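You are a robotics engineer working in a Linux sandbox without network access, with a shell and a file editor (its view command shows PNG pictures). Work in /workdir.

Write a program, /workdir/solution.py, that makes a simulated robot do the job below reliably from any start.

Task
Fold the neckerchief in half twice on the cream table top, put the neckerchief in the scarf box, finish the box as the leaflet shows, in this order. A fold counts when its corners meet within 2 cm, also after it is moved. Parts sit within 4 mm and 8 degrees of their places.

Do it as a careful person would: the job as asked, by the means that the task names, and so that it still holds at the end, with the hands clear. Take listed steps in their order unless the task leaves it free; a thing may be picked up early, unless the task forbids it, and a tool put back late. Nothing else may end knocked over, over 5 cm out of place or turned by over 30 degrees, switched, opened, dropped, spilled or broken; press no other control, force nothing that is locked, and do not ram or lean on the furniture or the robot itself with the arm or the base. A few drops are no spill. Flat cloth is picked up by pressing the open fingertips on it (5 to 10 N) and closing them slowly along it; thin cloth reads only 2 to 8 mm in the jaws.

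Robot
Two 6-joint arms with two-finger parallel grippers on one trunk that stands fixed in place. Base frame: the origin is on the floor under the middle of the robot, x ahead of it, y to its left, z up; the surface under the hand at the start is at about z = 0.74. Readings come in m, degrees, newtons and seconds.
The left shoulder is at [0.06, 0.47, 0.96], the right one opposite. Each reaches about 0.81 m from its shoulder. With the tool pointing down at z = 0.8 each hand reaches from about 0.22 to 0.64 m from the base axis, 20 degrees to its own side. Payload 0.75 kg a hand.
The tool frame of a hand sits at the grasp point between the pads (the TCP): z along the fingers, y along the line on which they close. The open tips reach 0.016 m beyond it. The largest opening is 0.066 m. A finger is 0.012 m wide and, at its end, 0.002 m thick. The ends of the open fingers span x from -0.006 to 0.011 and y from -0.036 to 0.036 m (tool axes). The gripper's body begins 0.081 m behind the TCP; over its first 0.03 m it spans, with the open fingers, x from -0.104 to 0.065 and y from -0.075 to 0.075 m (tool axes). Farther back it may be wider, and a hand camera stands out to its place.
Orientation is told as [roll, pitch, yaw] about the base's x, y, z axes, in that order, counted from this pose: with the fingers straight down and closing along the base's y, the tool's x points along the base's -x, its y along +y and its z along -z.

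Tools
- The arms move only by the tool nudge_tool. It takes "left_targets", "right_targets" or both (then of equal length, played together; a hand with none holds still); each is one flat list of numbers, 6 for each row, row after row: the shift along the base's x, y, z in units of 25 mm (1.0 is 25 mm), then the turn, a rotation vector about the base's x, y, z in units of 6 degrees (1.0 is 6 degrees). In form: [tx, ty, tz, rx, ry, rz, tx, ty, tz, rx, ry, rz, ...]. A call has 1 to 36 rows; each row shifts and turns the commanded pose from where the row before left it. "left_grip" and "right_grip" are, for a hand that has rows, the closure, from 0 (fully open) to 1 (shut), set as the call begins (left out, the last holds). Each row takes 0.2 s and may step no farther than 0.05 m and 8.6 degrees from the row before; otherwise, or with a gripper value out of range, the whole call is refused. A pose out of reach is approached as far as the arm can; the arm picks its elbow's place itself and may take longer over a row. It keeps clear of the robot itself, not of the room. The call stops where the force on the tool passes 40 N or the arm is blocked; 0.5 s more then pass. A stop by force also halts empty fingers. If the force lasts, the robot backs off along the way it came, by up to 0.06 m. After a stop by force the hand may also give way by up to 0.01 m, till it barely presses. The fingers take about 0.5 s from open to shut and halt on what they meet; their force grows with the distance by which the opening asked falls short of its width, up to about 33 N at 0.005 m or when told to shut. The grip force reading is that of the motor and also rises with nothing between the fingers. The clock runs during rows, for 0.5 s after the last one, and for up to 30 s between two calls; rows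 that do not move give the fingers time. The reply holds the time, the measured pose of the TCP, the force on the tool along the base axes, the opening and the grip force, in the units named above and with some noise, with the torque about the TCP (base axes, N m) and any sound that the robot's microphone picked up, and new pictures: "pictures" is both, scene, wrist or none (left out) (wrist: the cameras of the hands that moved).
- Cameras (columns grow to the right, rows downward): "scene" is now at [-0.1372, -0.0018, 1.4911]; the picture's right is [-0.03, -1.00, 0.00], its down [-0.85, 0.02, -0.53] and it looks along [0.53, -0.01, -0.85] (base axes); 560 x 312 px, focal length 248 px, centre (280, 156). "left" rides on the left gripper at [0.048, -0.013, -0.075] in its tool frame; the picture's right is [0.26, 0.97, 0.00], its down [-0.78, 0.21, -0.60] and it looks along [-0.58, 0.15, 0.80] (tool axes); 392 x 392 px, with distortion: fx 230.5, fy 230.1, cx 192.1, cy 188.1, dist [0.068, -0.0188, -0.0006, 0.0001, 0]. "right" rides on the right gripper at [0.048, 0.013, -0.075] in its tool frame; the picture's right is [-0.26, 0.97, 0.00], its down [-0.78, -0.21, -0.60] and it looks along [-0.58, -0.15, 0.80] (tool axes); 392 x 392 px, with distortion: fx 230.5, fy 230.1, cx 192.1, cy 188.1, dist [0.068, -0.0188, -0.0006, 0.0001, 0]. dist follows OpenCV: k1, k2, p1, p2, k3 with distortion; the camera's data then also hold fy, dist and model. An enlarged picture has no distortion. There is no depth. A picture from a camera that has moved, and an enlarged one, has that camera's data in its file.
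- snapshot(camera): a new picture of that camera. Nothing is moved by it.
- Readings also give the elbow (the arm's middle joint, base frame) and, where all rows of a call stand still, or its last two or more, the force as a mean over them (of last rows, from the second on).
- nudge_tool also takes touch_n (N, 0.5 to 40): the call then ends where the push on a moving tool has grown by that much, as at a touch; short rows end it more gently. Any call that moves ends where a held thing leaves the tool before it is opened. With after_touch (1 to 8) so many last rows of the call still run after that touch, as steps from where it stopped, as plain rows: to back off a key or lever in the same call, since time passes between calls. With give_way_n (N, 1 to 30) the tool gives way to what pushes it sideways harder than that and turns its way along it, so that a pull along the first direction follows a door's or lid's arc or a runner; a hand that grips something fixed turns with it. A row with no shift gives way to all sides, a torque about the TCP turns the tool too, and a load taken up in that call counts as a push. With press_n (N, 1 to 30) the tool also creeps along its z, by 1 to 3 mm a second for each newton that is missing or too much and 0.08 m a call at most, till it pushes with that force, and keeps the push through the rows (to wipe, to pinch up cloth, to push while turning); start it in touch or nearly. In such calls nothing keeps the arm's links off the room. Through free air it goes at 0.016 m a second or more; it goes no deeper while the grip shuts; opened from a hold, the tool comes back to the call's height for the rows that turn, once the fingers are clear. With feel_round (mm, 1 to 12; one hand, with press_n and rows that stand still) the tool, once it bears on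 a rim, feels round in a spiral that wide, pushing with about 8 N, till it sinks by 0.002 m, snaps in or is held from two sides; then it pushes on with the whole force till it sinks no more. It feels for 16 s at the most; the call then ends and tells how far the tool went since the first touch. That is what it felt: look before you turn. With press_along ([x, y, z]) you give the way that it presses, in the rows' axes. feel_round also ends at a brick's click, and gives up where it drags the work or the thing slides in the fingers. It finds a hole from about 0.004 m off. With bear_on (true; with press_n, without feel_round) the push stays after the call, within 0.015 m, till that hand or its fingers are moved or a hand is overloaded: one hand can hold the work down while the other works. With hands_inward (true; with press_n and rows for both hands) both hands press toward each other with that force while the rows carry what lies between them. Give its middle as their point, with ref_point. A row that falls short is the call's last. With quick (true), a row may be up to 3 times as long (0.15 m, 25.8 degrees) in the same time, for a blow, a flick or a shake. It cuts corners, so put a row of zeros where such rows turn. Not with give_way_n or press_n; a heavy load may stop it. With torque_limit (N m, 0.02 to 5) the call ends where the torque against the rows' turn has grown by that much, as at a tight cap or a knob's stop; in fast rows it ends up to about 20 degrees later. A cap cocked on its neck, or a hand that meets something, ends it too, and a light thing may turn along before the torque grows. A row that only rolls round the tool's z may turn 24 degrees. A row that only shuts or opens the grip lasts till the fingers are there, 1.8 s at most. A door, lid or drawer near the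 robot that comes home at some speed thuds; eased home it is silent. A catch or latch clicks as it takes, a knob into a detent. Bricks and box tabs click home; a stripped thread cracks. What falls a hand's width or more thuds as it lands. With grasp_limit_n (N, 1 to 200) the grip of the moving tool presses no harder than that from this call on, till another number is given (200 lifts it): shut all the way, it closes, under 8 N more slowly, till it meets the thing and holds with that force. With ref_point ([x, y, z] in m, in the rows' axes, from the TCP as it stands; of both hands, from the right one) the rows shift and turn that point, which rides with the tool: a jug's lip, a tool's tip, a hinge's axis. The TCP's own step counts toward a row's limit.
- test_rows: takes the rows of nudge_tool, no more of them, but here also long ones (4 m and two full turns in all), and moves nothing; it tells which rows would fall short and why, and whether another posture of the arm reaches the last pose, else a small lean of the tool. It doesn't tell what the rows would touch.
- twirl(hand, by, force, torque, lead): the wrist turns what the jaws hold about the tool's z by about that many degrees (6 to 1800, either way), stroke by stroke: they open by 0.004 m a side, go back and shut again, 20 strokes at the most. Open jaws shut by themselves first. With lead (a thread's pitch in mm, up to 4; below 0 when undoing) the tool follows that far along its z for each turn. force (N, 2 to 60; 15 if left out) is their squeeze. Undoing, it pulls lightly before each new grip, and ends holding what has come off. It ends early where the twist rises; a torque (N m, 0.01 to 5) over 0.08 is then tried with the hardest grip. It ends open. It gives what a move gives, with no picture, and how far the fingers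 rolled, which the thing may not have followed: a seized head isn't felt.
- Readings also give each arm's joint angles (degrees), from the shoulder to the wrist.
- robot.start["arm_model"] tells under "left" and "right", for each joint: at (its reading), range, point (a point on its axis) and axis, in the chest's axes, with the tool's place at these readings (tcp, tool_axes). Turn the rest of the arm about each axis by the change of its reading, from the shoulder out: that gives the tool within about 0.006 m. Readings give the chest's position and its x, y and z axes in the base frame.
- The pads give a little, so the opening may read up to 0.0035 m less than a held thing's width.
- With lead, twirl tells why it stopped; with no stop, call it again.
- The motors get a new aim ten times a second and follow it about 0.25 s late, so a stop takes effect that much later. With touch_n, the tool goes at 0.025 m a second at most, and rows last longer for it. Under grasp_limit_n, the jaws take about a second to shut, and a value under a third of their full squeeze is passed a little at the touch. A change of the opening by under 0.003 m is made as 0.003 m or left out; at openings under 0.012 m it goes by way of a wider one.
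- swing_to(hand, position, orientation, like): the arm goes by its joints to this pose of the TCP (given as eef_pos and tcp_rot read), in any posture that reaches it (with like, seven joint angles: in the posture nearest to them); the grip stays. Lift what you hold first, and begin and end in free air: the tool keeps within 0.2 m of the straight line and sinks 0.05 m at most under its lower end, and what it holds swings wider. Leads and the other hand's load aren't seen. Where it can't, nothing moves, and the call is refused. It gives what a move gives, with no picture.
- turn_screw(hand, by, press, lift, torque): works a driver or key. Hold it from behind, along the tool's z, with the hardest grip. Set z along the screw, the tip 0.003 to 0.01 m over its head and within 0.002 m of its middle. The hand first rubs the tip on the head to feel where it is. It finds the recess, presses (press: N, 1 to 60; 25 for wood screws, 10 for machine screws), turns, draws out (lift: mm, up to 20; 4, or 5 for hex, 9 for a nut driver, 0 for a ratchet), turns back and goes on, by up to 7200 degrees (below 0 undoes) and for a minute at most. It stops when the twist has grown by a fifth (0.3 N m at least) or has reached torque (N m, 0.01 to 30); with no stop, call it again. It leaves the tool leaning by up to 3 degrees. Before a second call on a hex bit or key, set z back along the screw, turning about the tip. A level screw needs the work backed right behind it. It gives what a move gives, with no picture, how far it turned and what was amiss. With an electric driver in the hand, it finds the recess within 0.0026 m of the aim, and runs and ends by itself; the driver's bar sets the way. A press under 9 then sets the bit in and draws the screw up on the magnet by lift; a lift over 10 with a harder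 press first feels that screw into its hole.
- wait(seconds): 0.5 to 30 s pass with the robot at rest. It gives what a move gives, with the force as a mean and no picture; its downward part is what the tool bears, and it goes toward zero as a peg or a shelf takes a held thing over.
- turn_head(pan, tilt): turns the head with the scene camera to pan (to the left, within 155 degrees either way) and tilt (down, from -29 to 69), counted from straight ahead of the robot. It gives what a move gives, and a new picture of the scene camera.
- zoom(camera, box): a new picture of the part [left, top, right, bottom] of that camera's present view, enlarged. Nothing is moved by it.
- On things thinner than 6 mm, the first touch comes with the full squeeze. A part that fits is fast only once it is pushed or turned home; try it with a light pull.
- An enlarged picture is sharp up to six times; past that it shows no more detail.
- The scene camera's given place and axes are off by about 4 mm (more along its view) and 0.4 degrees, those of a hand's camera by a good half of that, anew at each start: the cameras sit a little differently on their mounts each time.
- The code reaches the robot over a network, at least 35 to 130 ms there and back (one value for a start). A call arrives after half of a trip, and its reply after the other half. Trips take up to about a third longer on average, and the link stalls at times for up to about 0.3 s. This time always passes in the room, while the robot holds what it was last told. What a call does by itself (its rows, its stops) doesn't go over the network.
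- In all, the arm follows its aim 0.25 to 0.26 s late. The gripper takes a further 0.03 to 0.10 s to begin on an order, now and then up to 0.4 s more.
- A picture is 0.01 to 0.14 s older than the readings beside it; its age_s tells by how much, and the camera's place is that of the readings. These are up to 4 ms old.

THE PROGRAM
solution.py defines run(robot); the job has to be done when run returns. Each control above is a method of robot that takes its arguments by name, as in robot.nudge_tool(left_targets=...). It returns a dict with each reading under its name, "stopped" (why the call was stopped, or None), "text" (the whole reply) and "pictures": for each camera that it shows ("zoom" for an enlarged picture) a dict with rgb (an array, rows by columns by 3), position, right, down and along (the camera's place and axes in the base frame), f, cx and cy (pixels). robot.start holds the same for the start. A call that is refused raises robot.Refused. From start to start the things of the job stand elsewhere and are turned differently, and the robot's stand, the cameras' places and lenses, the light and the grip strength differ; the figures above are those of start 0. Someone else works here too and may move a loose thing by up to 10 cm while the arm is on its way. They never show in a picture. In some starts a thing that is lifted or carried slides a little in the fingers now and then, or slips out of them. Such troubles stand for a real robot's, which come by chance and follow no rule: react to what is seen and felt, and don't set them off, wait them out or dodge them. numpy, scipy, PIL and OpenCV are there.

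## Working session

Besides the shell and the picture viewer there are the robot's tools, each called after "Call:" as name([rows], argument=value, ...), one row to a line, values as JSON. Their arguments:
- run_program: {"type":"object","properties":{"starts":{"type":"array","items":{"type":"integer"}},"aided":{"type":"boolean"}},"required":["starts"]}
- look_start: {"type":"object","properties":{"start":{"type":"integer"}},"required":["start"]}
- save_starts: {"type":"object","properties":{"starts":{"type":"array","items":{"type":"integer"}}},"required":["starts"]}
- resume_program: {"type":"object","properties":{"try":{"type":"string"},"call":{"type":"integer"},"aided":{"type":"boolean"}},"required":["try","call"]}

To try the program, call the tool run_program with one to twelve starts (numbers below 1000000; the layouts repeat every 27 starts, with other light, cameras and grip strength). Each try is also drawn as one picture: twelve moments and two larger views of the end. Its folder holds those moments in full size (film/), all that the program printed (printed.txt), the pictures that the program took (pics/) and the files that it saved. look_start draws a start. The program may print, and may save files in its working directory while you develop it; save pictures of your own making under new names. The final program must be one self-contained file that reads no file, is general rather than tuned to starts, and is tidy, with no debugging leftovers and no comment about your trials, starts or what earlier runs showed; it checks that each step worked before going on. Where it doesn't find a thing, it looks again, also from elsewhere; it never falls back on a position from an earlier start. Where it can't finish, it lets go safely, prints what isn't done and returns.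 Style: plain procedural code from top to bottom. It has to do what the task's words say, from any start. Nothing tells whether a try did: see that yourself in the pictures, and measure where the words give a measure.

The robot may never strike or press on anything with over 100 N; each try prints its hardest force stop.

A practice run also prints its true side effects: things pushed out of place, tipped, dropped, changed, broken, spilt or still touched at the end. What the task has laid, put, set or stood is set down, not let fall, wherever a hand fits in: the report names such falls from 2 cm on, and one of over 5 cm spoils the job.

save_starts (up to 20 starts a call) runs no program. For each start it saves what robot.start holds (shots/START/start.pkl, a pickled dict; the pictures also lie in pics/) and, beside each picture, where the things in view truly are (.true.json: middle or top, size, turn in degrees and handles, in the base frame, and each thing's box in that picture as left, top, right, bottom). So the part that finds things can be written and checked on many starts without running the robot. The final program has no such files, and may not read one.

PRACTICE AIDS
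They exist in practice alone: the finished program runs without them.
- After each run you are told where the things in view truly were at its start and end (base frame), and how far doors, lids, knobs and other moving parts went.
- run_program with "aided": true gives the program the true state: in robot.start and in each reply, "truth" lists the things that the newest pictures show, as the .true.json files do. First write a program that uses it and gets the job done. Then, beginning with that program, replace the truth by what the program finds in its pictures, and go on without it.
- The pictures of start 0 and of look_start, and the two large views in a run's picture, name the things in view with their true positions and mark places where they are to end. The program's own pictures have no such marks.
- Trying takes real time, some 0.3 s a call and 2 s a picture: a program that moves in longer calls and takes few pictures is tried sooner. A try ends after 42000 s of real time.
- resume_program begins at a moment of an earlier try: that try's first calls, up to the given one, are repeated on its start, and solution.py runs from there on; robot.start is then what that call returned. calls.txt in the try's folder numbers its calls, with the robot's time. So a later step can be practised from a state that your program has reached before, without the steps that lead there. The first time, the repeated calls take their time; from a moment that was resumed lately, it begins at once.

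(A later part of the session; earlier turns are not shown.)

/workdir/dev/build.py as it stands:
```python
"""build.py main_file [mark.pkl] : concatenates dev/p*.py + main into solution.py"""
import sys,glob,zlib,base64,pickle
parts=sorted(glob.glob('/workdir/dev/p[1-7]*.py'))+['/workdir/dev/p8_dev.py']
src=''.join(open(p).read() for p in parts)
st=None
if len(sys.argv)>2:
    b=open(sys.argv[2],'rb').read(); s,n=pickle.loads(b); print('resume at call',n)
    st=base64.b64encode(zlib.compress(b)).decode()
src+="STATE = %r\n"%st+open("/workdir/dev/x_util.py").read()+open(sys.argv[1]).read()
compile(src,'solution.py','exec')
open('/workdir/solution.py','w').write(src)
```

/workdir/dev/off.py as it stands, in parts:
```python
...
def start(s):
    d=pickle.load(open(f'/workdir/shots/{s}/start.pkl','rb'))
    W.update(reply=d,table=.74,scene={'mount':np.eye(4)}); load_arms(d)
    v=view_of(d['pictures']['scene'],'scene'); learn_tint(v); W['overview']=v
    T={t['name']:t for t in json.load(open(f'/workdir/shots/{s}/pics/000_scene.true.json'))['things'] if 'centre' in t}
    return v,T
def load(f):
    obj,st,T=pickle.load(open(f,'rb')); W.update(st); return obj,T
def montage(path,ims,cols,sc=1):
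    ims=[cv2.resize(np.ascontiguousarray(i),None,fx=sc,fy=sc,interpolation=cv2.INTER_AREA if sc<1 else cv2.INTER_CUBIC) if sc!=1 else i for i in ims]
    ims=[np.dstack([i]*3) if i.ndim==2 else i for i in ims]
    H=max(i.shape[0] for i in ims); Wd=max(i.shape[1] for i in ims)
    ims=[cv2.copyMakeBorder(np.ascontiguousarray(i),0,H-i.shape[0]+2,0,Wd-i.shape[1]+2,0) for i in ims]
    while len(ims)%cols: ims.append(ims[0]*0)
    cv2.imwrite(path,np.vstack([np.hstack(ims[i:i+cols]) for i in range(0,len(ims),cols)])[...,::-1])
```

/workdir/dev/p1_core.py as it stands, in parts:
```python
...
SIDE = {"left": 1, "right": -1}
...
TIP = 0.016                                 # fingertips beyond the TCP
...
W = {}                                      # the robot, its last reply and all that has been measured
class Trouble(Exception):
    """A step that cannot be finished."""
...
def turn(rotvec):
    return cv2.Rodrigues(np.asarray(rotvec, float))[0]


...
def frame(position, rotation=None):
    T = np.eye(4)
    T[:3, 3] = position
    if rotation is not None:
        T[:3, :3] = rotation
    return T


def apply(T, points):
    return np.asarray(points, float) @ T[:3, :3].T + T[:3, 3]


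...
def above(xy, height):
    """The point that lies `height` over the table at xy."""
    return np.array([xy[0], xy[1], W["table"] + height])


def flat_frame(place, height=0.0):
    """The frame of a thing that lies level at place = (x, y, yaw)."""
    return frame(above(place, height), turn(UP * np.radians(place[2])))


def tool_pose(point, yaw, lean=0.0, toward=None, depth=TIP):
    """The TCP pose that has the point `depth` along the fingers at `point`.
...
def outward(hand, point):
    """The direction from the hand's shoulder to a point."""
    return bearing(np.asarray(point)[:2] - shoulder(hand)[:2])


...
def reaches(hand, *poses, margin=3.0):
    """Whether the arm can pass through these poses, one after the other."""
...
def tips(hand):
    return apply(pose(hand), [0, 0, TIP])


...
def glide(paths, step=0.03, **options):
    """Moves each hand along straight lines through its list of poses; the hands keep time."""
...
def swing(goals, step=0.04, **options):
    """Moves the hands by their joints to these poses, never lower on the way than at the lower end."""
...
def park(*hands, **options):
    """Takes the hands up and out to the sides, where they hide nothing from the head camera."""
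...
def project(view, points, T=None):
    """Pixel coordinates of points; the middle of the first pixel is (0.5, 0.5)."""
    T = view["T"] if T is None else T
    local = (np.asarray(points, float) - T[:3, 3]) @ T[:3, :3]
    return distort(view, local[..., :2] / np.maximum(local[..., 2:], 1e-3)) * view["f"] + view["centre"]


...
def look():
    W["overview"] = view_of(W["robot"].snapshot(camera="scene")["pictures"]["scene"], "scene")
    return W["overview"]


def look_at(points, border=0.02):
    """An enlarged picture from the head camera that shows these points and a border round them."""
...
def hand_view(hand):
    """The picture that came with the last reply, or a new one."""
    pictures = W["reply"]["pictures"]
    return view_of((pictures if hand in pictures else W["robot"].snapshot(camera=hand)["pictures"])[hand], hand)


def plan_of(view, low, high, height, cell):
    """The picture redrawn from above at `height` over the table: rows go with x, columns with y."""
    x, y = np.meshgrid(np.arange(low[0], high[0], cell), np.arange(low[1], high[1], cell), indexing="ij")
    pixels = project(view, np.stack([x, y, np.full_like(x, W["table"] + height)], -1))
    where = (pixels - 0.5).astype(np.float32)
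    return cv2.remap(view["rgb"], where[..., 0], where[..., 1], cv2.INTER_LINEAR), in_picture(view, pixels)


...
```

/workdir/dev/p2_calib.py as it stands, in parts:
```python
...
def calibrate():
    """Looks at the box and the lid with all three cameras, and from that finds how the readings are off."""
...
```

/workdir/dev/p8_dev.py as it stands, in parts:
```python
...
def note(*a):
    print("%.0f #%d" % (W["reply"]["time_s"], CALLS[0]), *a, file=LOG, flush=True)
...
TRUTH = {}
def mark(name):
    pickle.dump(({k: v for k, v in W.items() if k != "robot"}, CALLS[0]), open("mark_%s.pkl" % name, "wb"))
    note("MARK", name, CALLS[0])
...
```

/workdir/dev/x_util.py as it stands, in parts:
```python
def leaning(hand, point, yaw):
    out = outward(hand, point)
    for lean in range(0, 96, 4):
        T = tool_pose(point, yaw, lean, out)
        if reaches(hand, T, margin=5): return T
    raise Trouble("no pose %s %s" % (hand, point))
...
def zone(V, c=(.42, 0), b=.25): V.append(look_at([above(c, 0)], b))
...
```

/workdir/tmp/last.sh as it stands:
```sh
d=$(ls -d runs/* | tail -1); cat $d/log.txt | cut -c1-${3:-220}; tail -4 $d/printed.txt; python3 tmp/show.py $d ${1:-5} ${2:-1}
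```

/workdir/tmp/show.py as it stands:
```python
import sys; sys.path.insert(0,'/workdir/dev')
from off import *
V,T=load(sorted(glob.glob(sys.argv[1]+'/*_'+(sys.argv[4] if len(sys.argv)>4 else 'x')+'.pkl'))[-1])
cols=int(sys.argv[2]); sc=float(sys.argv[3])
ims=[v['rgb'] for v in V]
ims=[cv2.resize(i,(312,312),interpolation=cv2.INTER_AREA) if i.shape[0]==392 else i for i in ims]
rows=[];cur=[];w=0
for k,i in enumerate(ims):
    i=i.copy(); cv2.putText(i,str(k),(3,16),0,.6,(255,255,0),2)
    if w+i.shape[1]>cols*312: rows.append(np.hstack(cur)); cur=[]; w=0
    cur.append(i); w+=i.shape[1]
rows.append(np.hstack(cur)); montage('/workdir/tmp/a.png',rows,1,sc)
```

View /workdir/tmp/a.png

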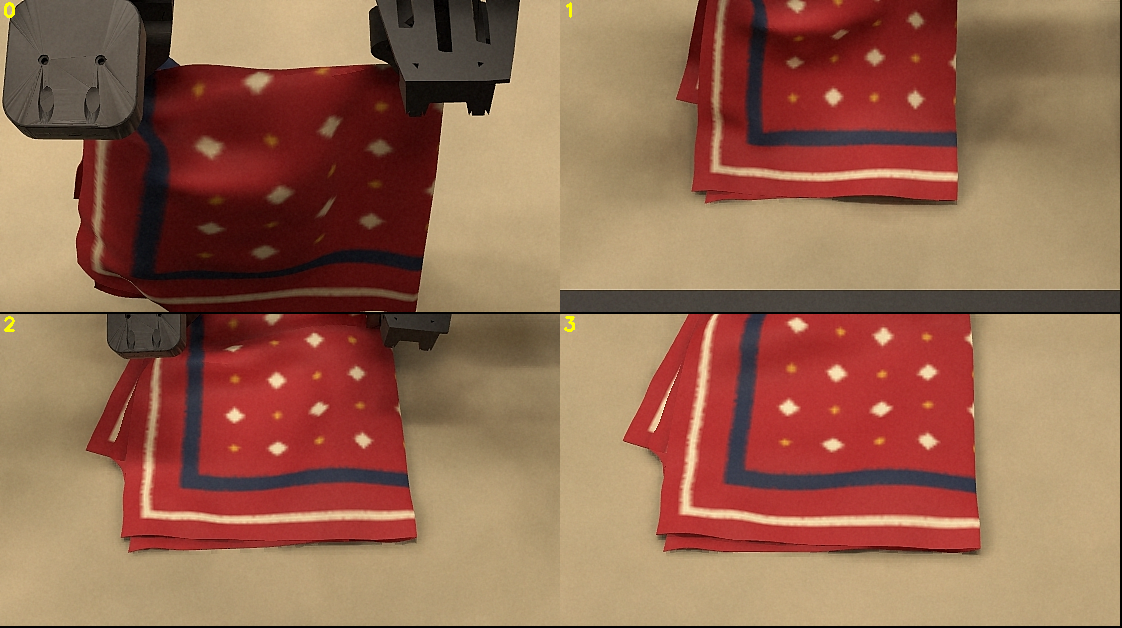

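```bash
cd /workdir
cat > dev/m_x.py <<'E'
def hp(hand,x,y,h,yaw,inward=0,pitch=0):
    p=above((x,y),h)
    for extra in range(0,60,4):
        R=turn(np.array([0,-1,0])*np.radians(pitch))@turn(np.array([-SIDE[hand],0,0])*np.radians(inward))@tool_pose(p,yaw,extra,outward(hand,p))[:3,:3]
        T=frame(p-TIP*R[:,2],R)
        if reaches(hand,T,margin=4): return T
    raise Trouble('no pose')
def rel(tag):
    look(); c=np.array(TRUTH['neckerchief']['own_corners']); m=(tips('left')+tips('right'))/2
    note(tag,'hand %.3f %.3f'%(m[0],m[2]-.74),np.round((c-m)*1000).astype(int).tolist())
@guarded
def run(V):
    half=.073
    def b(path,inward=0,pitch=0,step=.02,**kw):
        glide({'left':[hp('left',x,half,h,-180,inward,pitch) for x,h in path],'right':[hp('right',x,-half,h,-90,0,pitch) for x,h in path]},step=step,**kw)
    def show(): V.append(look_at([[.33,-.1,.95],[.33,.12,.95],[.33,0,.78]]))
    b([(.33,.26)],rest=6); rel('plain'); show()
    b([(.33,.26)],inward=30,rest=6); rel('in30'); show()
    b([(.33,.26)],inward=55,rest=6); rel('in55'); show()
    b([(.33,.26)],pitch=-25,rest=6); rel('pitch-25'); show()
    b([(.33,.26)],pitch=25,rest=6); rel('pitch25')
    for tag,inward,step,path in (('in55 slow',55,.02,[(.22,.21),(.40,.14),(.52,.02)]),('fast',0,.048,[(.22,.2),(.40,.13),(.52,.02)]),('shallow',0,.02,[(.22,.185),(.44,.135),(.56,.02)])):
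        b([(.4,.27),(.22,.27),path[0]],inward,step=.035,rest=6); rel(tag+' start')
        b(path[1:],inward,step=step,rest=2); rel(tag); zone(V,(.43,0),b=.13)
E
python3 dev/build.py dev/m_x.py runs/035_start1/mark_hang2.pkl
```

```text
resume at call 188
```

Call:
resume_program(try="035_start1", call=188, aided=true)

```text
start 1: the program ran to its end; ended at 373 s after 6 calls; force stops 0; side effects: neckerchief is still touched; picture: runs/036_start1/film.png
truly, at the start (base frame, m): neckerchief middle [0.411, -0.02, 0.761], its own corners [[0.378, 0.086, 0.741], [0.364, -0.036, 0.741], [0.48, -0.151, 0.741], [0.441, 0.03, 0.741]], 25% lying open; cream table top top [0.56, 0.0, 0.74], turned -90.0 degrees; scarf box top [0.359, -0.385, 0.744], turned -90.0 degrees; scarf box lid middle [0.38, 0.41, 0.766], turned -95.0 degrees; scent bottle middle [0.721, 0.333, 0.756], turned -116.0 degrees; cedar block middle [0.661, 0.289, 0.755], turned 177.0 degrees; ring case middle [0.594, 0.123, 0.755], turned 52.0 degrees; guest soap middle [0.64, -0.383, 0.754], turned 91.0 degrees; lip balm middle [0.58, -0.354, 0.754], turned -31.0 degrees
truly, at the end (base frame, m): neckerchief middle [0.334, 0.009, 0.912], its own corners [[0.368, 0.112, 0.838], [0.332, 0.072, 0.837], [0.332, 0.095, 0.813], [0.323, 0.104, 0.831]], 8% lying open; scarf box top [0.359, -0.385, 0.744], turned -90.0 degrees; scarf box lid middle [0.38, 0.41, 0.766], turned -95.0 degrees; scent bottle middle [0.721, 0.333, 0.756], turned -116.0 degrees; ring case middle [0.627, 0.112, 0.755], turned 94.0 degrees; guest soap middle [0.64, -0.383, 0.754], turned 91.0 degrees; lip balm middle [0.58, -0.354, 0.754], turned -31.0 degrees; scarf box middle [0.39, -0.385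, 0.76], turned -90.0 degrees
```

```bash
cd /workdir; sh tmp/last.sh 6 .8
```

```text
370 #190 plain hand 0.324 0.265 [[41, 117, -154], [-7, 77, -154], [-3, 102, -182], [-1, 111, -157]]
373 #193 in30 hand 0.330 0.257 [[40, 113, -159], [1, 73, -160], [1, 96, -184], [-5, 104, -166]]
373 #194 EXC r x,h in path],'right':[hp('right',x,-half,h,-90,0,pitch) for x,h in path]},step=step,**kw)
    ~~~~~^^^^^^^^^^^^^^^^^^^^^^^^^^^^^^^^^^^^^^^^^^^^^^^^^^^^^^^^^^^^^^^^^^^^^^^^^^^^^^^^^^^^^^^^^^^^^^^^^^^^^^^^^^^^^^^^^^^^^^^^^^^^^^^^^^^^^^^^^^^^^
  File "solution.py", line 264, in glide
    raise Trouble(f"the {hand} arm cannot follow its path")
<run_path>.Trouble: the left arm cannot follow its path
```

View /workdir/tmp/a.png

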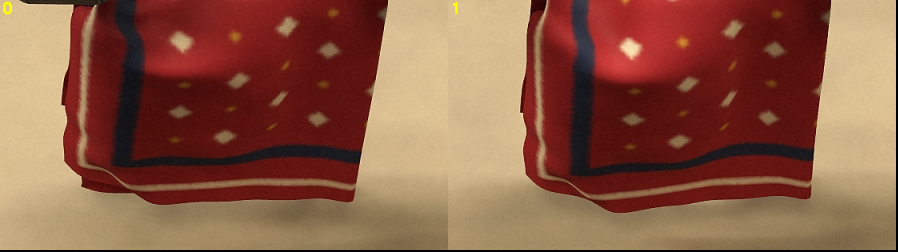

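```bash
cd /workdir; cat > tmp/lay.py <<'E'
import sys; sys.path.insert(0,'/workdir/dev')
from off import *
ims=[]
for s in range(27):
    d=json.load(open(f'shots/{s}/pics/000_scene.true.json'))['things']
    T={}
    for t in d: T[t['name']+('' if 'centre' in t else ' top')]=t
    y0=T['cream table top top']['top'][1]
    it=[T[n]['centre'][:2] if n in T else [np.nan]*2 for n in('scent bottle','cedar block','ring case','guest soap','lip balm')]
    c=T['neckerchief']; b=T.get('scarf box top',{'top':[0,0]})['top']; l=T.get('scarf box lid',{'centre':[0,0],'yaw':0})
    print(s,'y0 %.2f'%y0,'cl %.2f %.2f z%.0f o%.2f'%(*c['centre'][:2],(c['top_z']-.74)*1000,c['lies_open']),'box %.2f %.2f'%(b[0],b[1]),'lid %.2f %.2f %d'%(*l['centre'][:2],l['yaw']),' '.join('%.2f,%.2f'%tuple(i) for i in it))
    v,_=start(s); rgb,seen=plan_of(v,(.15,-.75),(.95,.75),.01,.005); ims.append(rgb[::-1,::-1])
montage('tmp/a.png',ims,5)
E
python3 tmp/lay.py
```

```text
Traceback (most recent call last):
  File "/workdir/tmp/lay.py", line 8, in <module>
    y0=T['cream table top top']['top'][1]
       ~^^^^^^^^^^^^^^^^^^^^^^^
KeyError: 'cream table top top'
```

View /workdir/tmp/a.png

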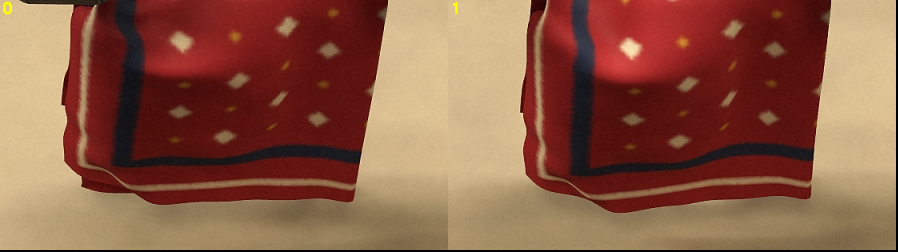

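```bash
cd /workdir; sed -i "s/y0=T\['cream table top top'\]\['top'\]\[1\]/y0=T.get('cream table top top',{'top':[0,np.nan]})['top'][1]/" tmp/lay.py; python3 tmp/lay.py
```

```text
0 y0 nan cl 0.47 0.00 z65 o0.22 box 0.36 -0.39 lid 0.42 0.46 -96 0.71,0.15 0.63,0.42 0.59,0.25 0.57,-0.12 0.61,-0.40
1 y0 0.00 cl 0.41 -0.02 z72 o0.25 box 0.36 -0.39 lid 0.38 0.41 -95 0.72,0.33 0.66,0.29 0.59,0.12 0.64,-0.38 0.58,-0.35
2 y0 0.10 cl 0.41 0.06 z62 o0.23 box 0.36 -0.28 lid 0.41 0.49 -90 0.63,0.62 0.45,0.24 0.27,0.22 0.61,-0.23 0.63,0.02
3 y0 0.00 cl 0.42 -0.05 z63 o0.24 box 0.36 -0.39 lid 0.39 0.46 -3 0.45,0.21 0.60,0.14 0.55,0.25 0.66,-0.32 0.59,-0.33
4 y0 0.10 cl 0.45 0.16 z66 o0.27 box 0.36 -0.28 lid 0.43 0.50 -84 0.68,0.54 0.74,0.29 0.47,0.29 0.38,-0.05 0.65,-0.19
5 y0 -0.05 cl 0.44 -0.10 z62 o0.26 box 0.36 -0.43 lid 0.39 0.31 -169 0.65,0.38 0.58,0.28 0.60,0.06 0.58,-0.31 0.63,-0.14
6 y0 -0.10 cl 0.38 -0.12 z69 o0.22 box 0.36 -0.48 lid 0.37 0.35 -171 0.56,0.11 0.61,-0.12 0.56,0.39 0.60,-0.23 0.58,-0.40
7 y0 0.00 cl 0.44 -0.03 z63 o0.26 box 0.36 -0.39 lid 0.38 0.35 -87 0.64,0.10 0.72,0.22 0.49,0.58 0.55,-0.20 0.58,-0.37
8 y0 nan cl 0.49 -0.03 z67 o0.23 box 0.36 -0.39 lid 0.42 0.44 -28 0.53,0.19 0.69,0.35 0.34,0.02 0.57,-0.15 0.67,-0.44
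9 y0 0.00 cl 0.41 -0.05 z72 o0.21 box 0.36 -0.39 lid 0.43 0.38 -91 0.40,0.18 0.53,0.14 0.72,0.30 0.62,-0.31 0.66,-0.07
10 y0 0.00 cl 0.47 -0.01 z78 o0.20 box 0.36 -0.39 lid 0.39 0.39 -164 0.71,0.41 0.69,0.25 0.62,0.15 0.38,-0.19 0.54,-0.21
11 y0 0.05 cl 0.41 0.03 z69 o0.26 box 0.36 -0.34 lid 0.40 0.45 -86 0.71,0.38 0.43,0.28 0.60,0.26 0.63,-0.35 0.58,-0.21
12 y0 -0.05 cl 0.49 -0.07 z74 o0.23 box 0.41 -0.43 lid 0.46 0.41 -162 0.55,0.05 0.52,0.11 0.42,0.10 0.68,-0.18 0.64,-0.54
13 y0 0.00 cl 0.43 -0.04 z72 o0.25 box 0.36 -0.39 lid 0.47 0.40 -98 0.36,0.18 0.39,0.13 0.58,0.20 0.64,-0.40 0.65,-0.27
14 y0 -0.05 cl 0.40 -0.09 z66 o0.25 box 0.36 -0.43 lid 0.38 0.37 -89 0.59,0.21 0.53,0.18 0.59,0.04 0.61,-0.29 0.61,-0.16
15 y0 0.05 cl 0.44 0.03 z69 o0.27 box 0.36 -0.34 lid 0.41 0.43 -88 0.40,0.22 0.66,0.46 0.77,0.46 0.52,-0.16 0.64,0.06
16 y0 -0.10 cl 0.46 -0.15 z75 o0.20 box 0.36 -0.48 lid 0.39 0.36 165 0.71,0.31 0.25,-0.01 0.58,0.08 0.64,-0.21 0.61,-0.41
17 y0 0.00 cl 0.46 -0.05 z66 o0.22 box 0.36 -0.39 lid 0.42 0.40 -88 0.71,0.21 0.45,0.13 0.73,0.35 0.64,-0.23 0.60,-0.32
18 y0 0.00 cl 0.47 -0.04 z65 o0.24 box 0.36 -0.39 lid 0.43 0.39 -2 0.58,0.12 0.61,0.22 0.51,0.14 0.64,-0.11 0.58,-0.40
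19 y0 -0.05 cl 0.39 -0.09 z66 o0.25 box 0.36 -0.43 lid 0.42 0.38 -80 0.71,0.47 0.38,0.16 0.65,0.14 0.58,-0.19 0.59,-0.36
20 y0 0.10 cl 0.43 0.03 z70 o0.27 box 0.36 -0.28 lid 0.42 0.57 -165 0.59,0.31 0.67,0.20 0.60,0.20 0.61,-0.32 0.61,-0.09
21 y0 -0.05 cl 0.41 -0.07 z62 o0.25 box 0.43 -0.43 lid 0.47 0.40 -121 0.48,0.06 0.58,0.14 0.27,0.01 0.58,-0.13 0.52,-0.27
22 y0 nan cl 0.45 -0.04 z63 o0.26 box 0.36 -0.39 lid 0.41 0.32 -3 0.72,0.55 0.58,0.17 0.59,0.35 0.62,-0.24 0.63,-0.02
23 y0 0.00 cl 0.45 0.01 z66 o0.25 box 0.36 -0.39 lid 0.37 0.41 -178 0.71,0.42 0.69,0.23 0.61,0.45 0.60,-0.42 0.58,-0.24
24 y0 -0.10 cl 0.43 -0.14 z70 o0.26 box 0.36 -0.48 lid 0.39 0.33 7 0.60,0.05 0.65,0.39 0.57,0.30 0.61,-0.12 0.64,-0.39
25 y0 0.00 cl 0.42 -0.06 z70 o0.24 box 0.36 -0.39 lid 0.45 0.39 5 0.76,0.44 0.50,0.17 0.65,-0.03 0.65,-0.19 0.54,-0.21
26 y0 nan cl 0.51 -0.02 z64 o0.19 box 0.36 -0.39 lid 0.40 0.48 1 0.56,0.12 0.62,0.26 0.54,0.21 0.60,-0.29 0.62,-0.16
```

View /workdir/tmp/a.png

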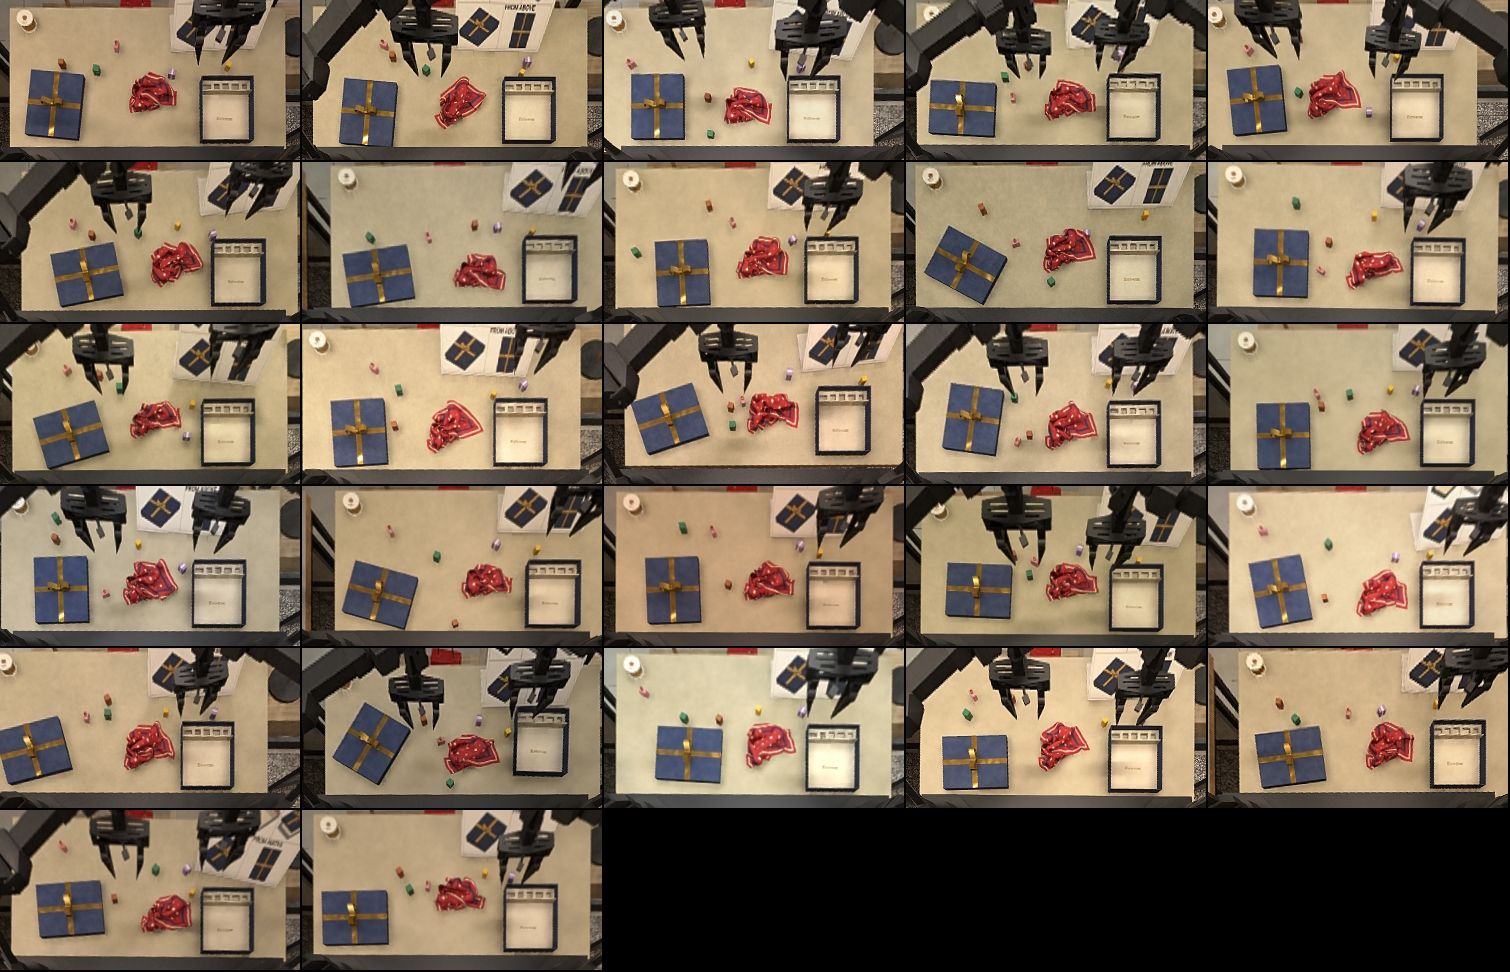

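```bash
cd /workdir; cat > dev/m_x.py <<'E'
@guarded
def run(V):
    calibrate(); mark('cal'); note(W['box'],W['lid'],W['table'])
    names=('scent bottle','cedar block','ring case','guest soap','lip balm')
    for n in names:
        if n in TRUTH: V.append(look_at([TRUTH[n]['centre']],.02)); note(n,TRUTH[n]['centre'],TRUTH[n]['yaw'])
    V.append(look_at([above(W['box'][:2]+[.12,.12],.03),above(W['box'][:2]+[.12,-.12],.03)],.02))
    for dy in (.06,-.06):
        swing({'right':tool_pose(above(W['box'][:2]+[.10,dy],.09),0)},rest=3,pictures='wrist'); V.append(hand_view('right'))
    park('right')
    for n in names:
        if n not in TRUTH: continue
        p=np.array(TRUTH[n]['centre']); h='left' if p[1]>0 else 'right'
        try: T=leaning(h,above(p,.08),outward(h,p))
        except Trouble: continue
        swing({h:T},rest=3,pictures='wrist'); V.append(hand_view(h)); V[-1]['name']=n; park(h)
E
python3 dev/build.py dev/m_x.py
```

```text
(no output)
```

Call:
run_program(starts=[3,8,12,15,21,25], aided=true)

```text
start 3: the program ran to its end; ended at 100 s after 45 calls; force stops 0; side effects: none; picture: runs/037_start3/film.png
truly, at the start (base frame, m): neckerchief middle [0.424, -0.053, 0.758], its own corners [[0.427, 0.051, 0.741], [0.36, -0.06, 0.741], [0.418, -0.197, 0.741], [0.545, -0.014, 0.743]], 24% lying open; cream table top top [0.56, 0.0, 0.74], turned -90.0 degrees; scarf box top [0.359, -0.385, 0.744], turned -90.0 degrees; scarf box lid middle [0.39, 0.458, 0.766], turned -3.0 degrees; scent bottle middle [0.447, 0.209, 0.756], turned -179.0 degrees; cedar block middle [0.602, 0.135, 0.755], turned 47.0 degrees; ring case middle [0.545, 0.248, 0.755], turned -84.0 degrees; guest soap middle [0.658, -0.32, 0.754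], turned 150.0 degrees; lip balm middle [0.594, -0.331, 0.754], turned -82.0 degrees; scarf box middle [0.39, -0.385, 0.76], turned -90.0 degrees
truly, at the end (base frame, m): neckerchief middle [0.424, -0.053, 0.758], its own corners [[0.427, 0.051, 0.741], [0.36, -0.06, 0.741], [0.418, -0.197, 0.741], [0.545, -0.014, 0.743]], 24% lying open; cream table top top [0.56, 0.0, 0.74], turned -90.0 degrees; scarf box top [0.359, -0.385, 0.744], turned -90.0 degrees; scarf box lid middle [0.39, 0.458, 0.766], turned -3.0 degrees; scent bottle middle [0.447, 0.209, 0.756], turned -179.0 degrees; cedar block middle [0.602, 0.135, 0.755], turned 47.0 degrees; ring case middle [0.545, 0.248, 0.755], turned -84.0 degrees; guest soap middle [0.658, -0.32, 0.754], turned 150.0 degrees; lip balm middle [0.594, -0.331, 0.754], turned -82.0 degrees; scarf box middle [0.39, -0.385, 0.76], turned -90.0 degrees

start 8: the program ran to its end; ended at 102 s after 45 calls; force stops 0; side effects: none; picture: runs/037_start8/film.png
truly, at the start (base frame, m): neckerchief middle [0.487, -0.034, 0.759], its own corners [[0.471, 0.055, 0.741], [0.434, -0.062, 0.741], [0.464, -0.208, 0.741], [0.537, 0.018, 0.741]], 23% lying open; scarf box top [0.359, -0.385, 0.744], turned -90.0 degrees; scarf box lid middle [0.419, 0.438, 0.766], turned -28.0 degrees; scent bottle middle [0.529, 0.194, 0.756], turned -71.0 degrees; cedar block middle [0.693, 0.355, 0.755], turned -64.0 degrees; ring case middle [0.338, 0.018, 0.755], turned 37.0 degrees; guest soap middle [0.572, -0.153, 0.754], turned 88.0 degrees; lip balm middle [0.665, -0.444, 0.754], turned -176.0 degrees; folded shorts middle [0.339, 1.111, 0.78], turned -90.0 degrees; folded shorts middle [0.34, 1.118,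 0.764], turned -89.0 degrees; folded shorts middle [0.347, 1.118, 0.748], turned -91.0 degrees
truly, at the end (base frame, m): neckerchief middle [0.487, -0.034, 0.759], its own corners [[0.471, 0.055, 0.741], [0.434, -0.062, 0.741], [0.464, -0.208, 0.741], [0.537, 0.018, 0.741]], 23% lying open; scarf box top [0.359, -0.385, 0.744], turned -90.0 degrees; scarf box lid middle [0.419, 0.438, 0.766], turned -28.0 degrees; scent bottle middle [0.529, 0.194, 0.756], turned -71.0 degrees; cedar block middle [0.693, 0.355, 0.755], turned -64.0 degrees; ring case middle [0.338, 0.018, 0.755], turned 37.0 degrees; guest soap middle [0.572, -0.153, 0.754], turned 88.0 degrees; lip balm middle [0.665, -0.444, 0.754], turned -176.0 degrees; scarf box middle [0.39, -0.385, 0.76], turned -90.0 degrees

start 12: the program ran to its end; ended at 107 s after 45 calls; force stops 0; side effects: none; picture: runs/037_start12/film.png
truly, at the start (base frame, m): neckerchief middle [0.494, -0.068, 0.762], its own corners [[0.47, 0.03, 0.742], [0.432, -0.086, 0.741], [0.422, -0.221, 0.741], [0.537, -0.039, 0.741]], 23% lying open; cream table top top [0.61, -0.05, 0.74], turned -90.0 degrees; scarf box top [0.409, -0.435, 0.744], turned -90.0 degrees; scarf box lid middle [0.461, 0.411, 0.766], turned -162.0 degrees; scent bottle middle [0.549, 0.053, 0.756], turned -162.0 degrees; cedar block middle [0.516, 0.11, 0.755], turned -18.0 degrees; ring case middle [0.425, 0.102, 0.755], turned -90.0 degrees; guest soap middle [0.678, -0.178, 0.754], turned 171.0 degrees; lip balm middle [0.64, -0.537, 0.754], turned -77.0 degrees; scarf box middle [0.44, -0.435, 0.76], turned -90.0 degrees; leaflet middle [0.819, -0.439, 0.873], turned -83.0 degrees
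truly, at the end (base frame, m): neckerchief middle [0.494, -0.068, 0.762], its own corners [[0.47, 0.03, 0.742], [0.432, -0.086, 0.741], [0.422, -0.221, 0.741], [0.537, -0.039, 0.741]], 23% lying open; cream table top top [0.61, -0.05, 0.74], turned -90.0 degrees; scarf box top [0.409, -0.435, 0.744], turned -90.0 degrees; scarf box lid middle [0.461, 0.411, 0.766], turned -162.0 degrees; scent bottle middle [0.549, 0.053, 0.756], turned -162.0 degrees; cedar block middle [0.516, 0.11, 0.755], turned -18.0 degrees; ring case middle [0.425, 0.102, 0.755], turned -90.0 degrees; guest soap middle [0.678, -0.178, 0.754], turned 171.0 degrees; lip balm middle [0.64, -0.537, 0.754], turned -77.0 degrees; scarf box middle [0.44, -0.435, 0.76], turned -90.0 degrees

start 15: the program ran to its end; ended at 103 s after 45 calls; force stops 0; side effects: none; picture: runs/037_start15/film.png
truly, at the start (base frame, m): neckerchief middle [0.437, 0.029, 0.759], its own corners [[0.438, 0.132, 0.741], [0.373, 0.028, 0.741], [0.452, -0.103, 0.741], [0.558, 0.083, 0.743]], 27% lying open; cream table top top [0.56, 0.05, 0.74], turned -90.0 degrees; scarf box top [0.359, -0.335, 0.744], turned -90.0 degrees; scarf box lid middle [0.415, 0.435, 0.766], turned -88.0 degrees; scent bottle middle [0.398, 0.218, 0.756], turned -70.0 degrees; cedar block middle [0.664, 0.464, 0.755], turned 72.0 degrees; ring case middle [0.766, 0.46, 0.755], turned 128.0 degrees; guest soap middle [0.523, -0.16, 0.754], turned 43.0 degrees; lip balm middle [0.639, 0.057, 0.754], turned 124.0 degrees; scarf box middle [0.39, -0.335, 0.76], turned -90.0 degrees
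truly, at the end (base frame, m): neckerchief middle [0.437, 0.029, 0.759], its own corners [[0.438, 0.132, 0.741], [0.373, 0.028, 0.741], [0.452, -0.103, 0.741], [0.558, 0.083, 0.743]], 27% lying open; cream table top top [0.56, 0.05, 0.74], turned -90.0 degrees; scarf box top [0.359, -0.335, 0.744], turned -90.0 degrees; scarf box lid middle [0.415, 0.435, 0.766], turned -88.0 degrees; scent bottle middle [0.398, 0.218, 0.756], turned -70.0 degrees; cedar block middle [0.664, 0.464, 0.755], turned 72.0 degrees; ring case middle [0.766, 0.46, 0.755], turned 128.0 degrees; guest soap middle [0.523, -0.16, 0.754], turned 43.0 degrees; lip balm middle [0.639, 0.057, 0.754], turned 124.0 degrees

start 21: the program ran to its end; ended at 112 s after 45 calls; force stops 0; side effects: none; picture: runs/037_start21/film.png
truly, at the start (base frame, m): neckerchief middle [0.412, -0.065, 0.755], its own corners [[0.407, 0.045, 0.741], [0.358, -0.07, 0.741], [0.384, -0.244, 0.741], [0.459, -0.046, 0.741]], 25% lying open; cream table top top [0.51, -0.05, 0.74], turned -90.0 degrees; scarf box top [0.435, -0.434, 0.744], turned -92.0 degrees; scarf box lid middle [0.468, 0.404, 0.766], turned -121.0 degrees; scent bottle middle [0.482, 0.057, 0.756], turned 108.0 degrees; cedar block middle [0.583, 0.143, 0.755], turned 22.0 degrees; ring case middle [0.27, 0.011, 0.755], turned 49.0 degrees; guest soap middle [0.584, -0.133, 0.754], turned 171.0 degrees; lip balm middle [0.52, -0.274, 0.754], turned -65.0 degrees; scarf box middle [0.466, -0.435, 0.76], turned -92.0 degrees
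truly, at the end (base frame, m): neckerchief middle [0.412, -0.065, 0.755], its own corners [[0.407, 0.045, 0.741], [0.358, -0.07, 0.741], [0.384, -0.244, 0.741], [0.459, -0.046, 0.741]], 25% lying open; cream table top top [0.51, -0.05, 0.74], turned -90.0 degrees; scarf box top [0.435, -0.434, 0.744], turned -92.0 degrees; scarf box lid middle [0.468, 0.404, 0.766], turned -121.0 degrees; scent bottle middle [0.482, 0.057, 0.756], turned 108.0 degrees; cedar block middle [0.583, 0.143, 0.755], turned 22.0 degrees; ring case middle [0.27, 0.011, 0.755], turned 49.0 degrees; guest soap middle [0.584, -0.133, 0.754], turned 171.0 degrees; lip balm middle [0.52, -0.274, 0.754], turned -65.0 degrees; scarf box middle [0.466, -0.435, 0.76], turned -92.0 degrees

start 25: the program ran to its end; ended at 108 s after 45 calls; force stops 0; side effects: none; picture: runs/037_start25/film.png
truly, at the start (base frame, m): neckerchief middle [0.417, -0.064, 0.758], its own corners [[0.434, 0.033, 0.741], [0.357, -0.063, 0.741], [0.4, -0.21, 0.741], [0.475, -0.04, 0.741]], 24% lying open; cream table top top [0.56, 0.0, 0.74], turned -90.0 degrees; scarf box top [0.359, -0.385, 0.744], turned -90.0 degrees; scarf box lid middle [0.449, 0.393, 0.766], turned 5.0 degrees; scent bottle middle [0.764, 0.436, 0.756], turned -129.0 degrees; cedar block middle [0.502, 0.174, 0.755], turned 10.0 degrees; ring case middle [0.65, -0.031, 0.755], turned 142.0 degrees; guest soap middle [0.653, -0.189, 0.754], turned 124.0 degrees; lip balm middle [0.535, -0.212, 0.754], turned 152.0 degrees; scarf box middle [0.39, -0.385, 0.76], turned -90.0 degrees
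truly, at the end (base frame, m): neckerchief middle [0.417, -0.064, 0.758], its own corners [[0.434, 0.033, 0.741], [0.357, -0.063, 0.741], [0.4, -0.21, 0.741], [0.475, -0.04, 0.741]], 24% lying open; cream table top top [0.56, 0.0, 0.74], turned -90.0 degrees; scarf box top [0.359, -0.385, 0.744], turned -90.0 degrees; scarf box lid middle [0.449, 0.393, 0.766], turned 5.0 degrees; scent bottle middle [0.764, 0.436, 0.756], turned -129.0 degrees; cedar block middle [0.502, 0.174, 0.755], turned 10.0 degrees; ring case middle [0.65, -0.031, 0.755], turned 142.0 degrees; guest soap middle [0.653, -0.189, 0.754], turned 124.0 degrees; lip balm middle [0.535, -0.212, 0.754], turned 152.0 degrees; scarf box middle [0.39, -0.385, 0.76], turned -90.0 degrees
```

```bash
cd /workdir; for d in runs/037*; do echo $d; cut -c1-200 $d/log.txt | grep -v -E "bottle|cedar|ring case|soap|balm"; done; python3 tmp/show.py runs/037_start3 5.5 1
```

```text
runs/037_start12
33 #19 calibrated {'left': 8, 'right': 8} 0.13542516019781753 1369
33 #20 MARK cal 20
33 #20 [ 0.44  -0.437  0.156] [  0.459   0.41  -72.044] 0.7405335736930171
runs/037_start15
33 #19 calibrated {'left': 8, 'right': 8} 0.12163294596535537 1394
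33 #20 MARK cal 20
33 #20 [ 0.391 -0.331  0.211] [0.413 0.439 1.961] 0.7408213321470629
runs/037_start21
35 #19 calibrated {'left': 8, 'right': 8} 0.11156771865026603 1340
35 #20 MARK cal 20
35 #20 [ 0.459 -0.439 -1.775] [  0.463   0.4   -30.977] 0.7397416463512024
runs/037_start25
34 #19 calibrated {'left': 8, 'right': 8} 0.1203194190059328 1355
34 #20 MARK cal 20
34 #20 [ 0.386 -0.388 -0.224] [  0.447   0.391 -85.394] 0.7399527582436014
runs/037_start3
33 #19 calibrated {'left': 8, 'right': 8} 0.11416242426785715 1318
33 #20 MARK cal 20
33 #20 [ 0.393 -0.383  0.12 ] [ 0.392  0.459 87.328] 0.73955239986621
runs/037_start8
31 #19 calibrated {'left': 8, 'right': 8} 0.12062788839146425 1322
31 #20 MARK cal 20
31 #20 [ 0.388 -0.384 -0.098] [ 0.419  0.438 61.605] 0.7413941680366641Traceback (most recent call last):
  File "/workdir/tmp/show.py", line 4, in <module>
    cols=int(sys.argv[2]); sc=float(sys.argv[3])
ValueError: invalid literal for int() with base 10: '5.5'
```

View /workdir/tmp/a.png

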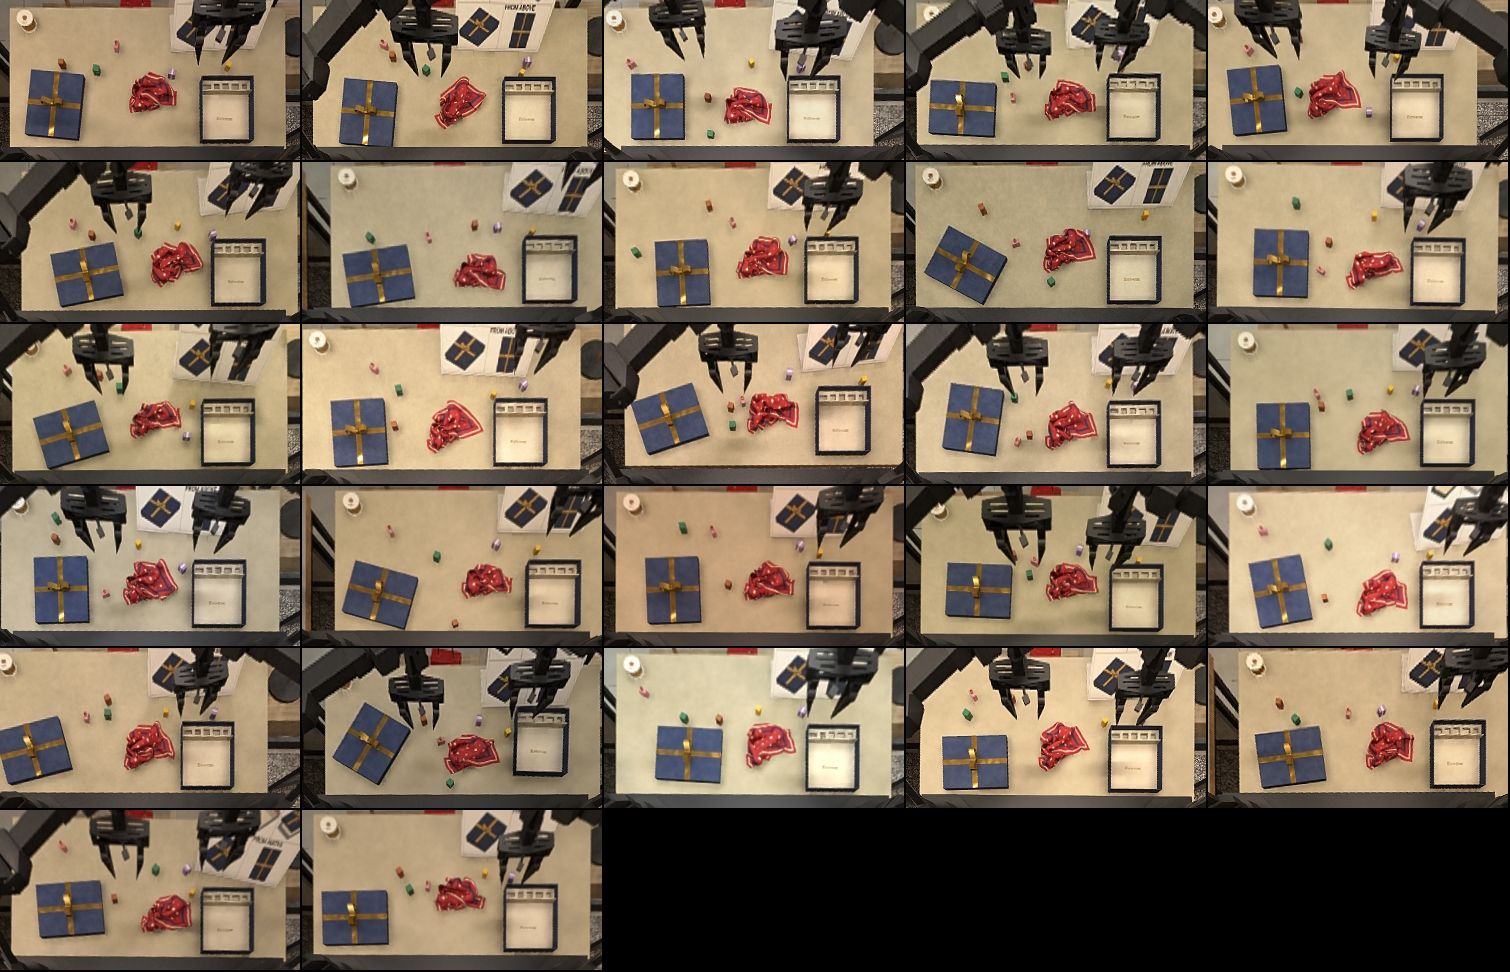

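```bash
cd /workdir
cat > tmp/v.py <<'E'
import sys; sys.path.insert(0,'/workdir/dev')
from off import *
V,T=load(glob.glob('runs/037_start3/*_x.pkl')[0])
a=np.hstack([v['rgb'][:,140:420] for v in V[:5]])
b=np.hstack([cv2.copyMakeBorder(V[5]['rgb'],0,80,0,0,0),V[6]['rgb'],V[7]['rgb']])
c=np.hstack([v['rgb'][:260,56:336] for v in V[8:]])
montage('tmp/a.png',[a],1); im=[cv2.copyMakeBorder(i,0,0,0,1400-i.shape[1],0) for i in (a,b,c)]; cv2.imwrite('tmp/a.png',np.vstack(im)[...,::-1])
E
python3 tmp/v.py
```

```text
(no output)
```

View /workdir/tmp/a.png

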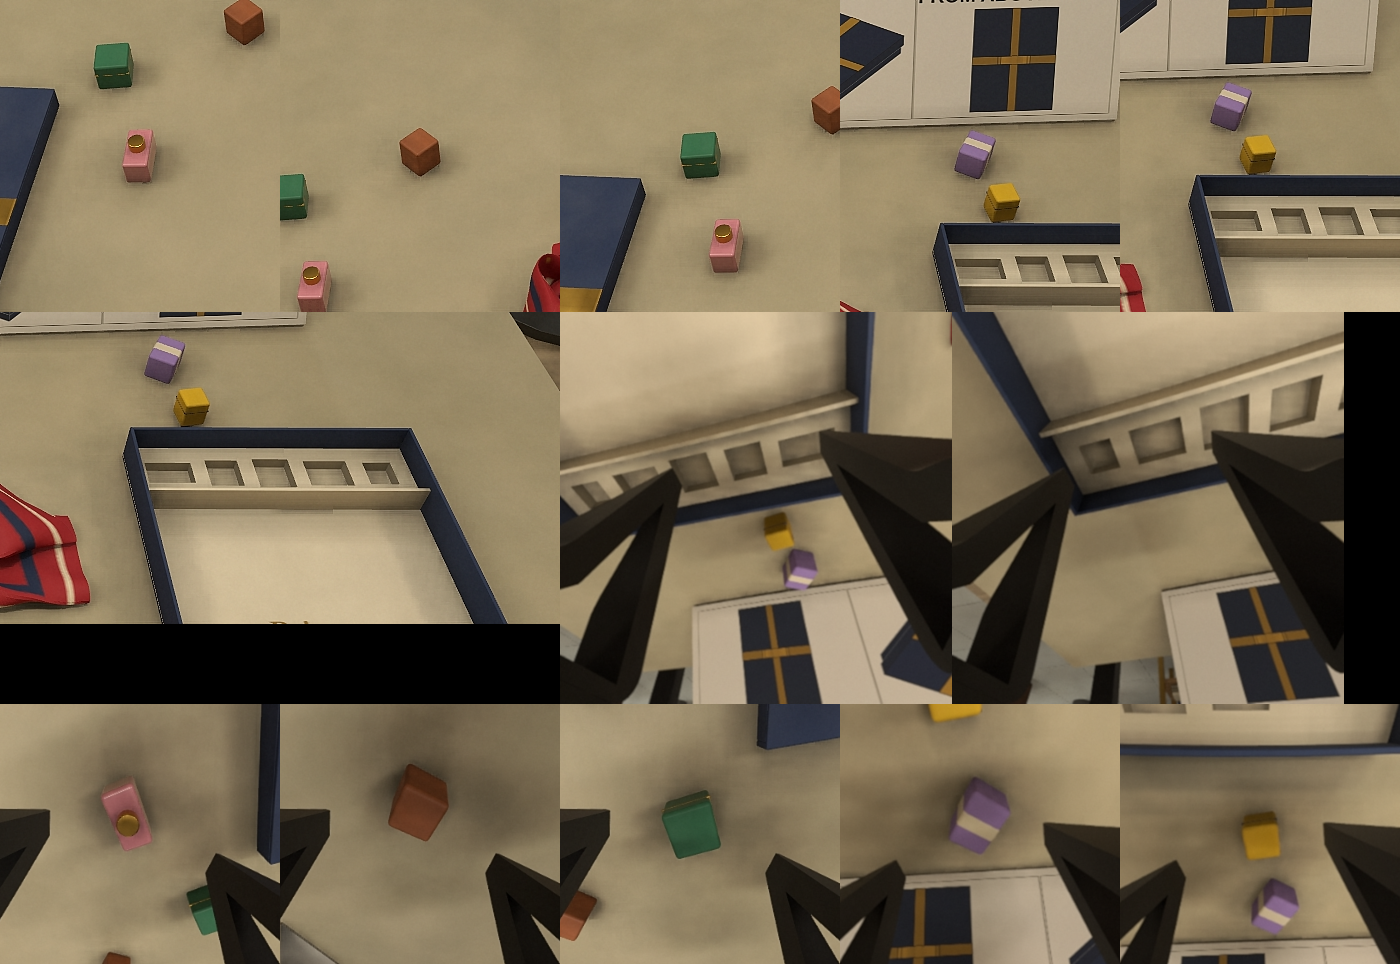

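```bash
cd /workdir; cat > tmp/v.py <<'E'
import sys; sys.path.insert(0,'/workdir/dev')
from off import *
def boxplan(v,h,cell=.00025):
    a,b=np.meshgrid(np.arange(.165,.075,-cell),np.arange(.135,-.135,-cell),indexing='ij')
    P=apply(flat_frame(W['box']),np.stack([a,b,np.full_like(a,h)],-1))
    px=(project(v,P)-.5).astype(np.float32)
    return cv2.remap(v['rgb'],px[...,0],px[...,1],cv2.INTER_CUBIC)
V,T=load(glob.glob('runs/037_start3/*_x.pkl')[0])
# height of insert top by correlation between head and wrist views
from scipy.ndimage import gaussian_laplace
for s in (3,12,21):
    V,T=load(glob.glob(f'runs/037_start{s}/*_x.pkl')[0]); k=[i for i,v in enumerate(V) if v['camera']=='right'][0]
    out=[]
    for h in np.arange(.006,.026,.001):
        A=boxplan(V[k-1],h)[...,1].astype(float); B=boxplan(V[k],h)[...,1].astype(float)
        A,B=[np.log(np.maximum(cv2.GaussianBlur(x,(0,0),3),1))[110:200,80:450] for x in (A,B)]
        A,B=[np.diff(x,axis=1) for x in (A,B)]
        out.append(np.corrcoef(A.ravel(),B.ravel())[0,1])
    print(s,np.round(out,2))
V,T=load(glob.glob('runs/037_start3/*_x.pkl')[0])
ims=[boxplan(V[5],.015),boxplan(V[6],.015),boxplan(V[7],.015)]
for im in ims:
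    for y in range(-13,14): cv2.line(im,(int((.135-y*.01)/.00025),0),(int((.135-y*.01)/.00025),20 if y%5==0 else 8),(255,0,0),1)
    for x in range(8,17): cv2.line(im,(0,int((.165-x*.01)/.00025)),(20 if x%5==0 else 8,int((.165-x*.01)/.00025)),(255,0,0),1)
montage('tmp/a.png',ims,1)
E
python3 tmp/v.py
```

```text
3 [-0.1  -0.09 -0.07 -0.04 -0.01  0.05  0.12  0.2   0.3   0.39  0.47  0.5   0.5   0.47  0.42  0.35  0.27  0.2   0.14  0.1 ]
12 [ 0.3   0.24  0.16  0.1   0.11  0.17  0.29  0.44  0.56  0.62  0.59  0.49  0.35  0.22  0.13  0.06  0.01 -0.01 -0.02 -0.02]
21 [ 0.21  0.13  0.07  0.05  0.08  0.17  0.29  0.43  0.55  0.61  0.6   0.52  0.4   0.28  0.18  0.1   0.05  0.01 -0.03 -0.04]
```

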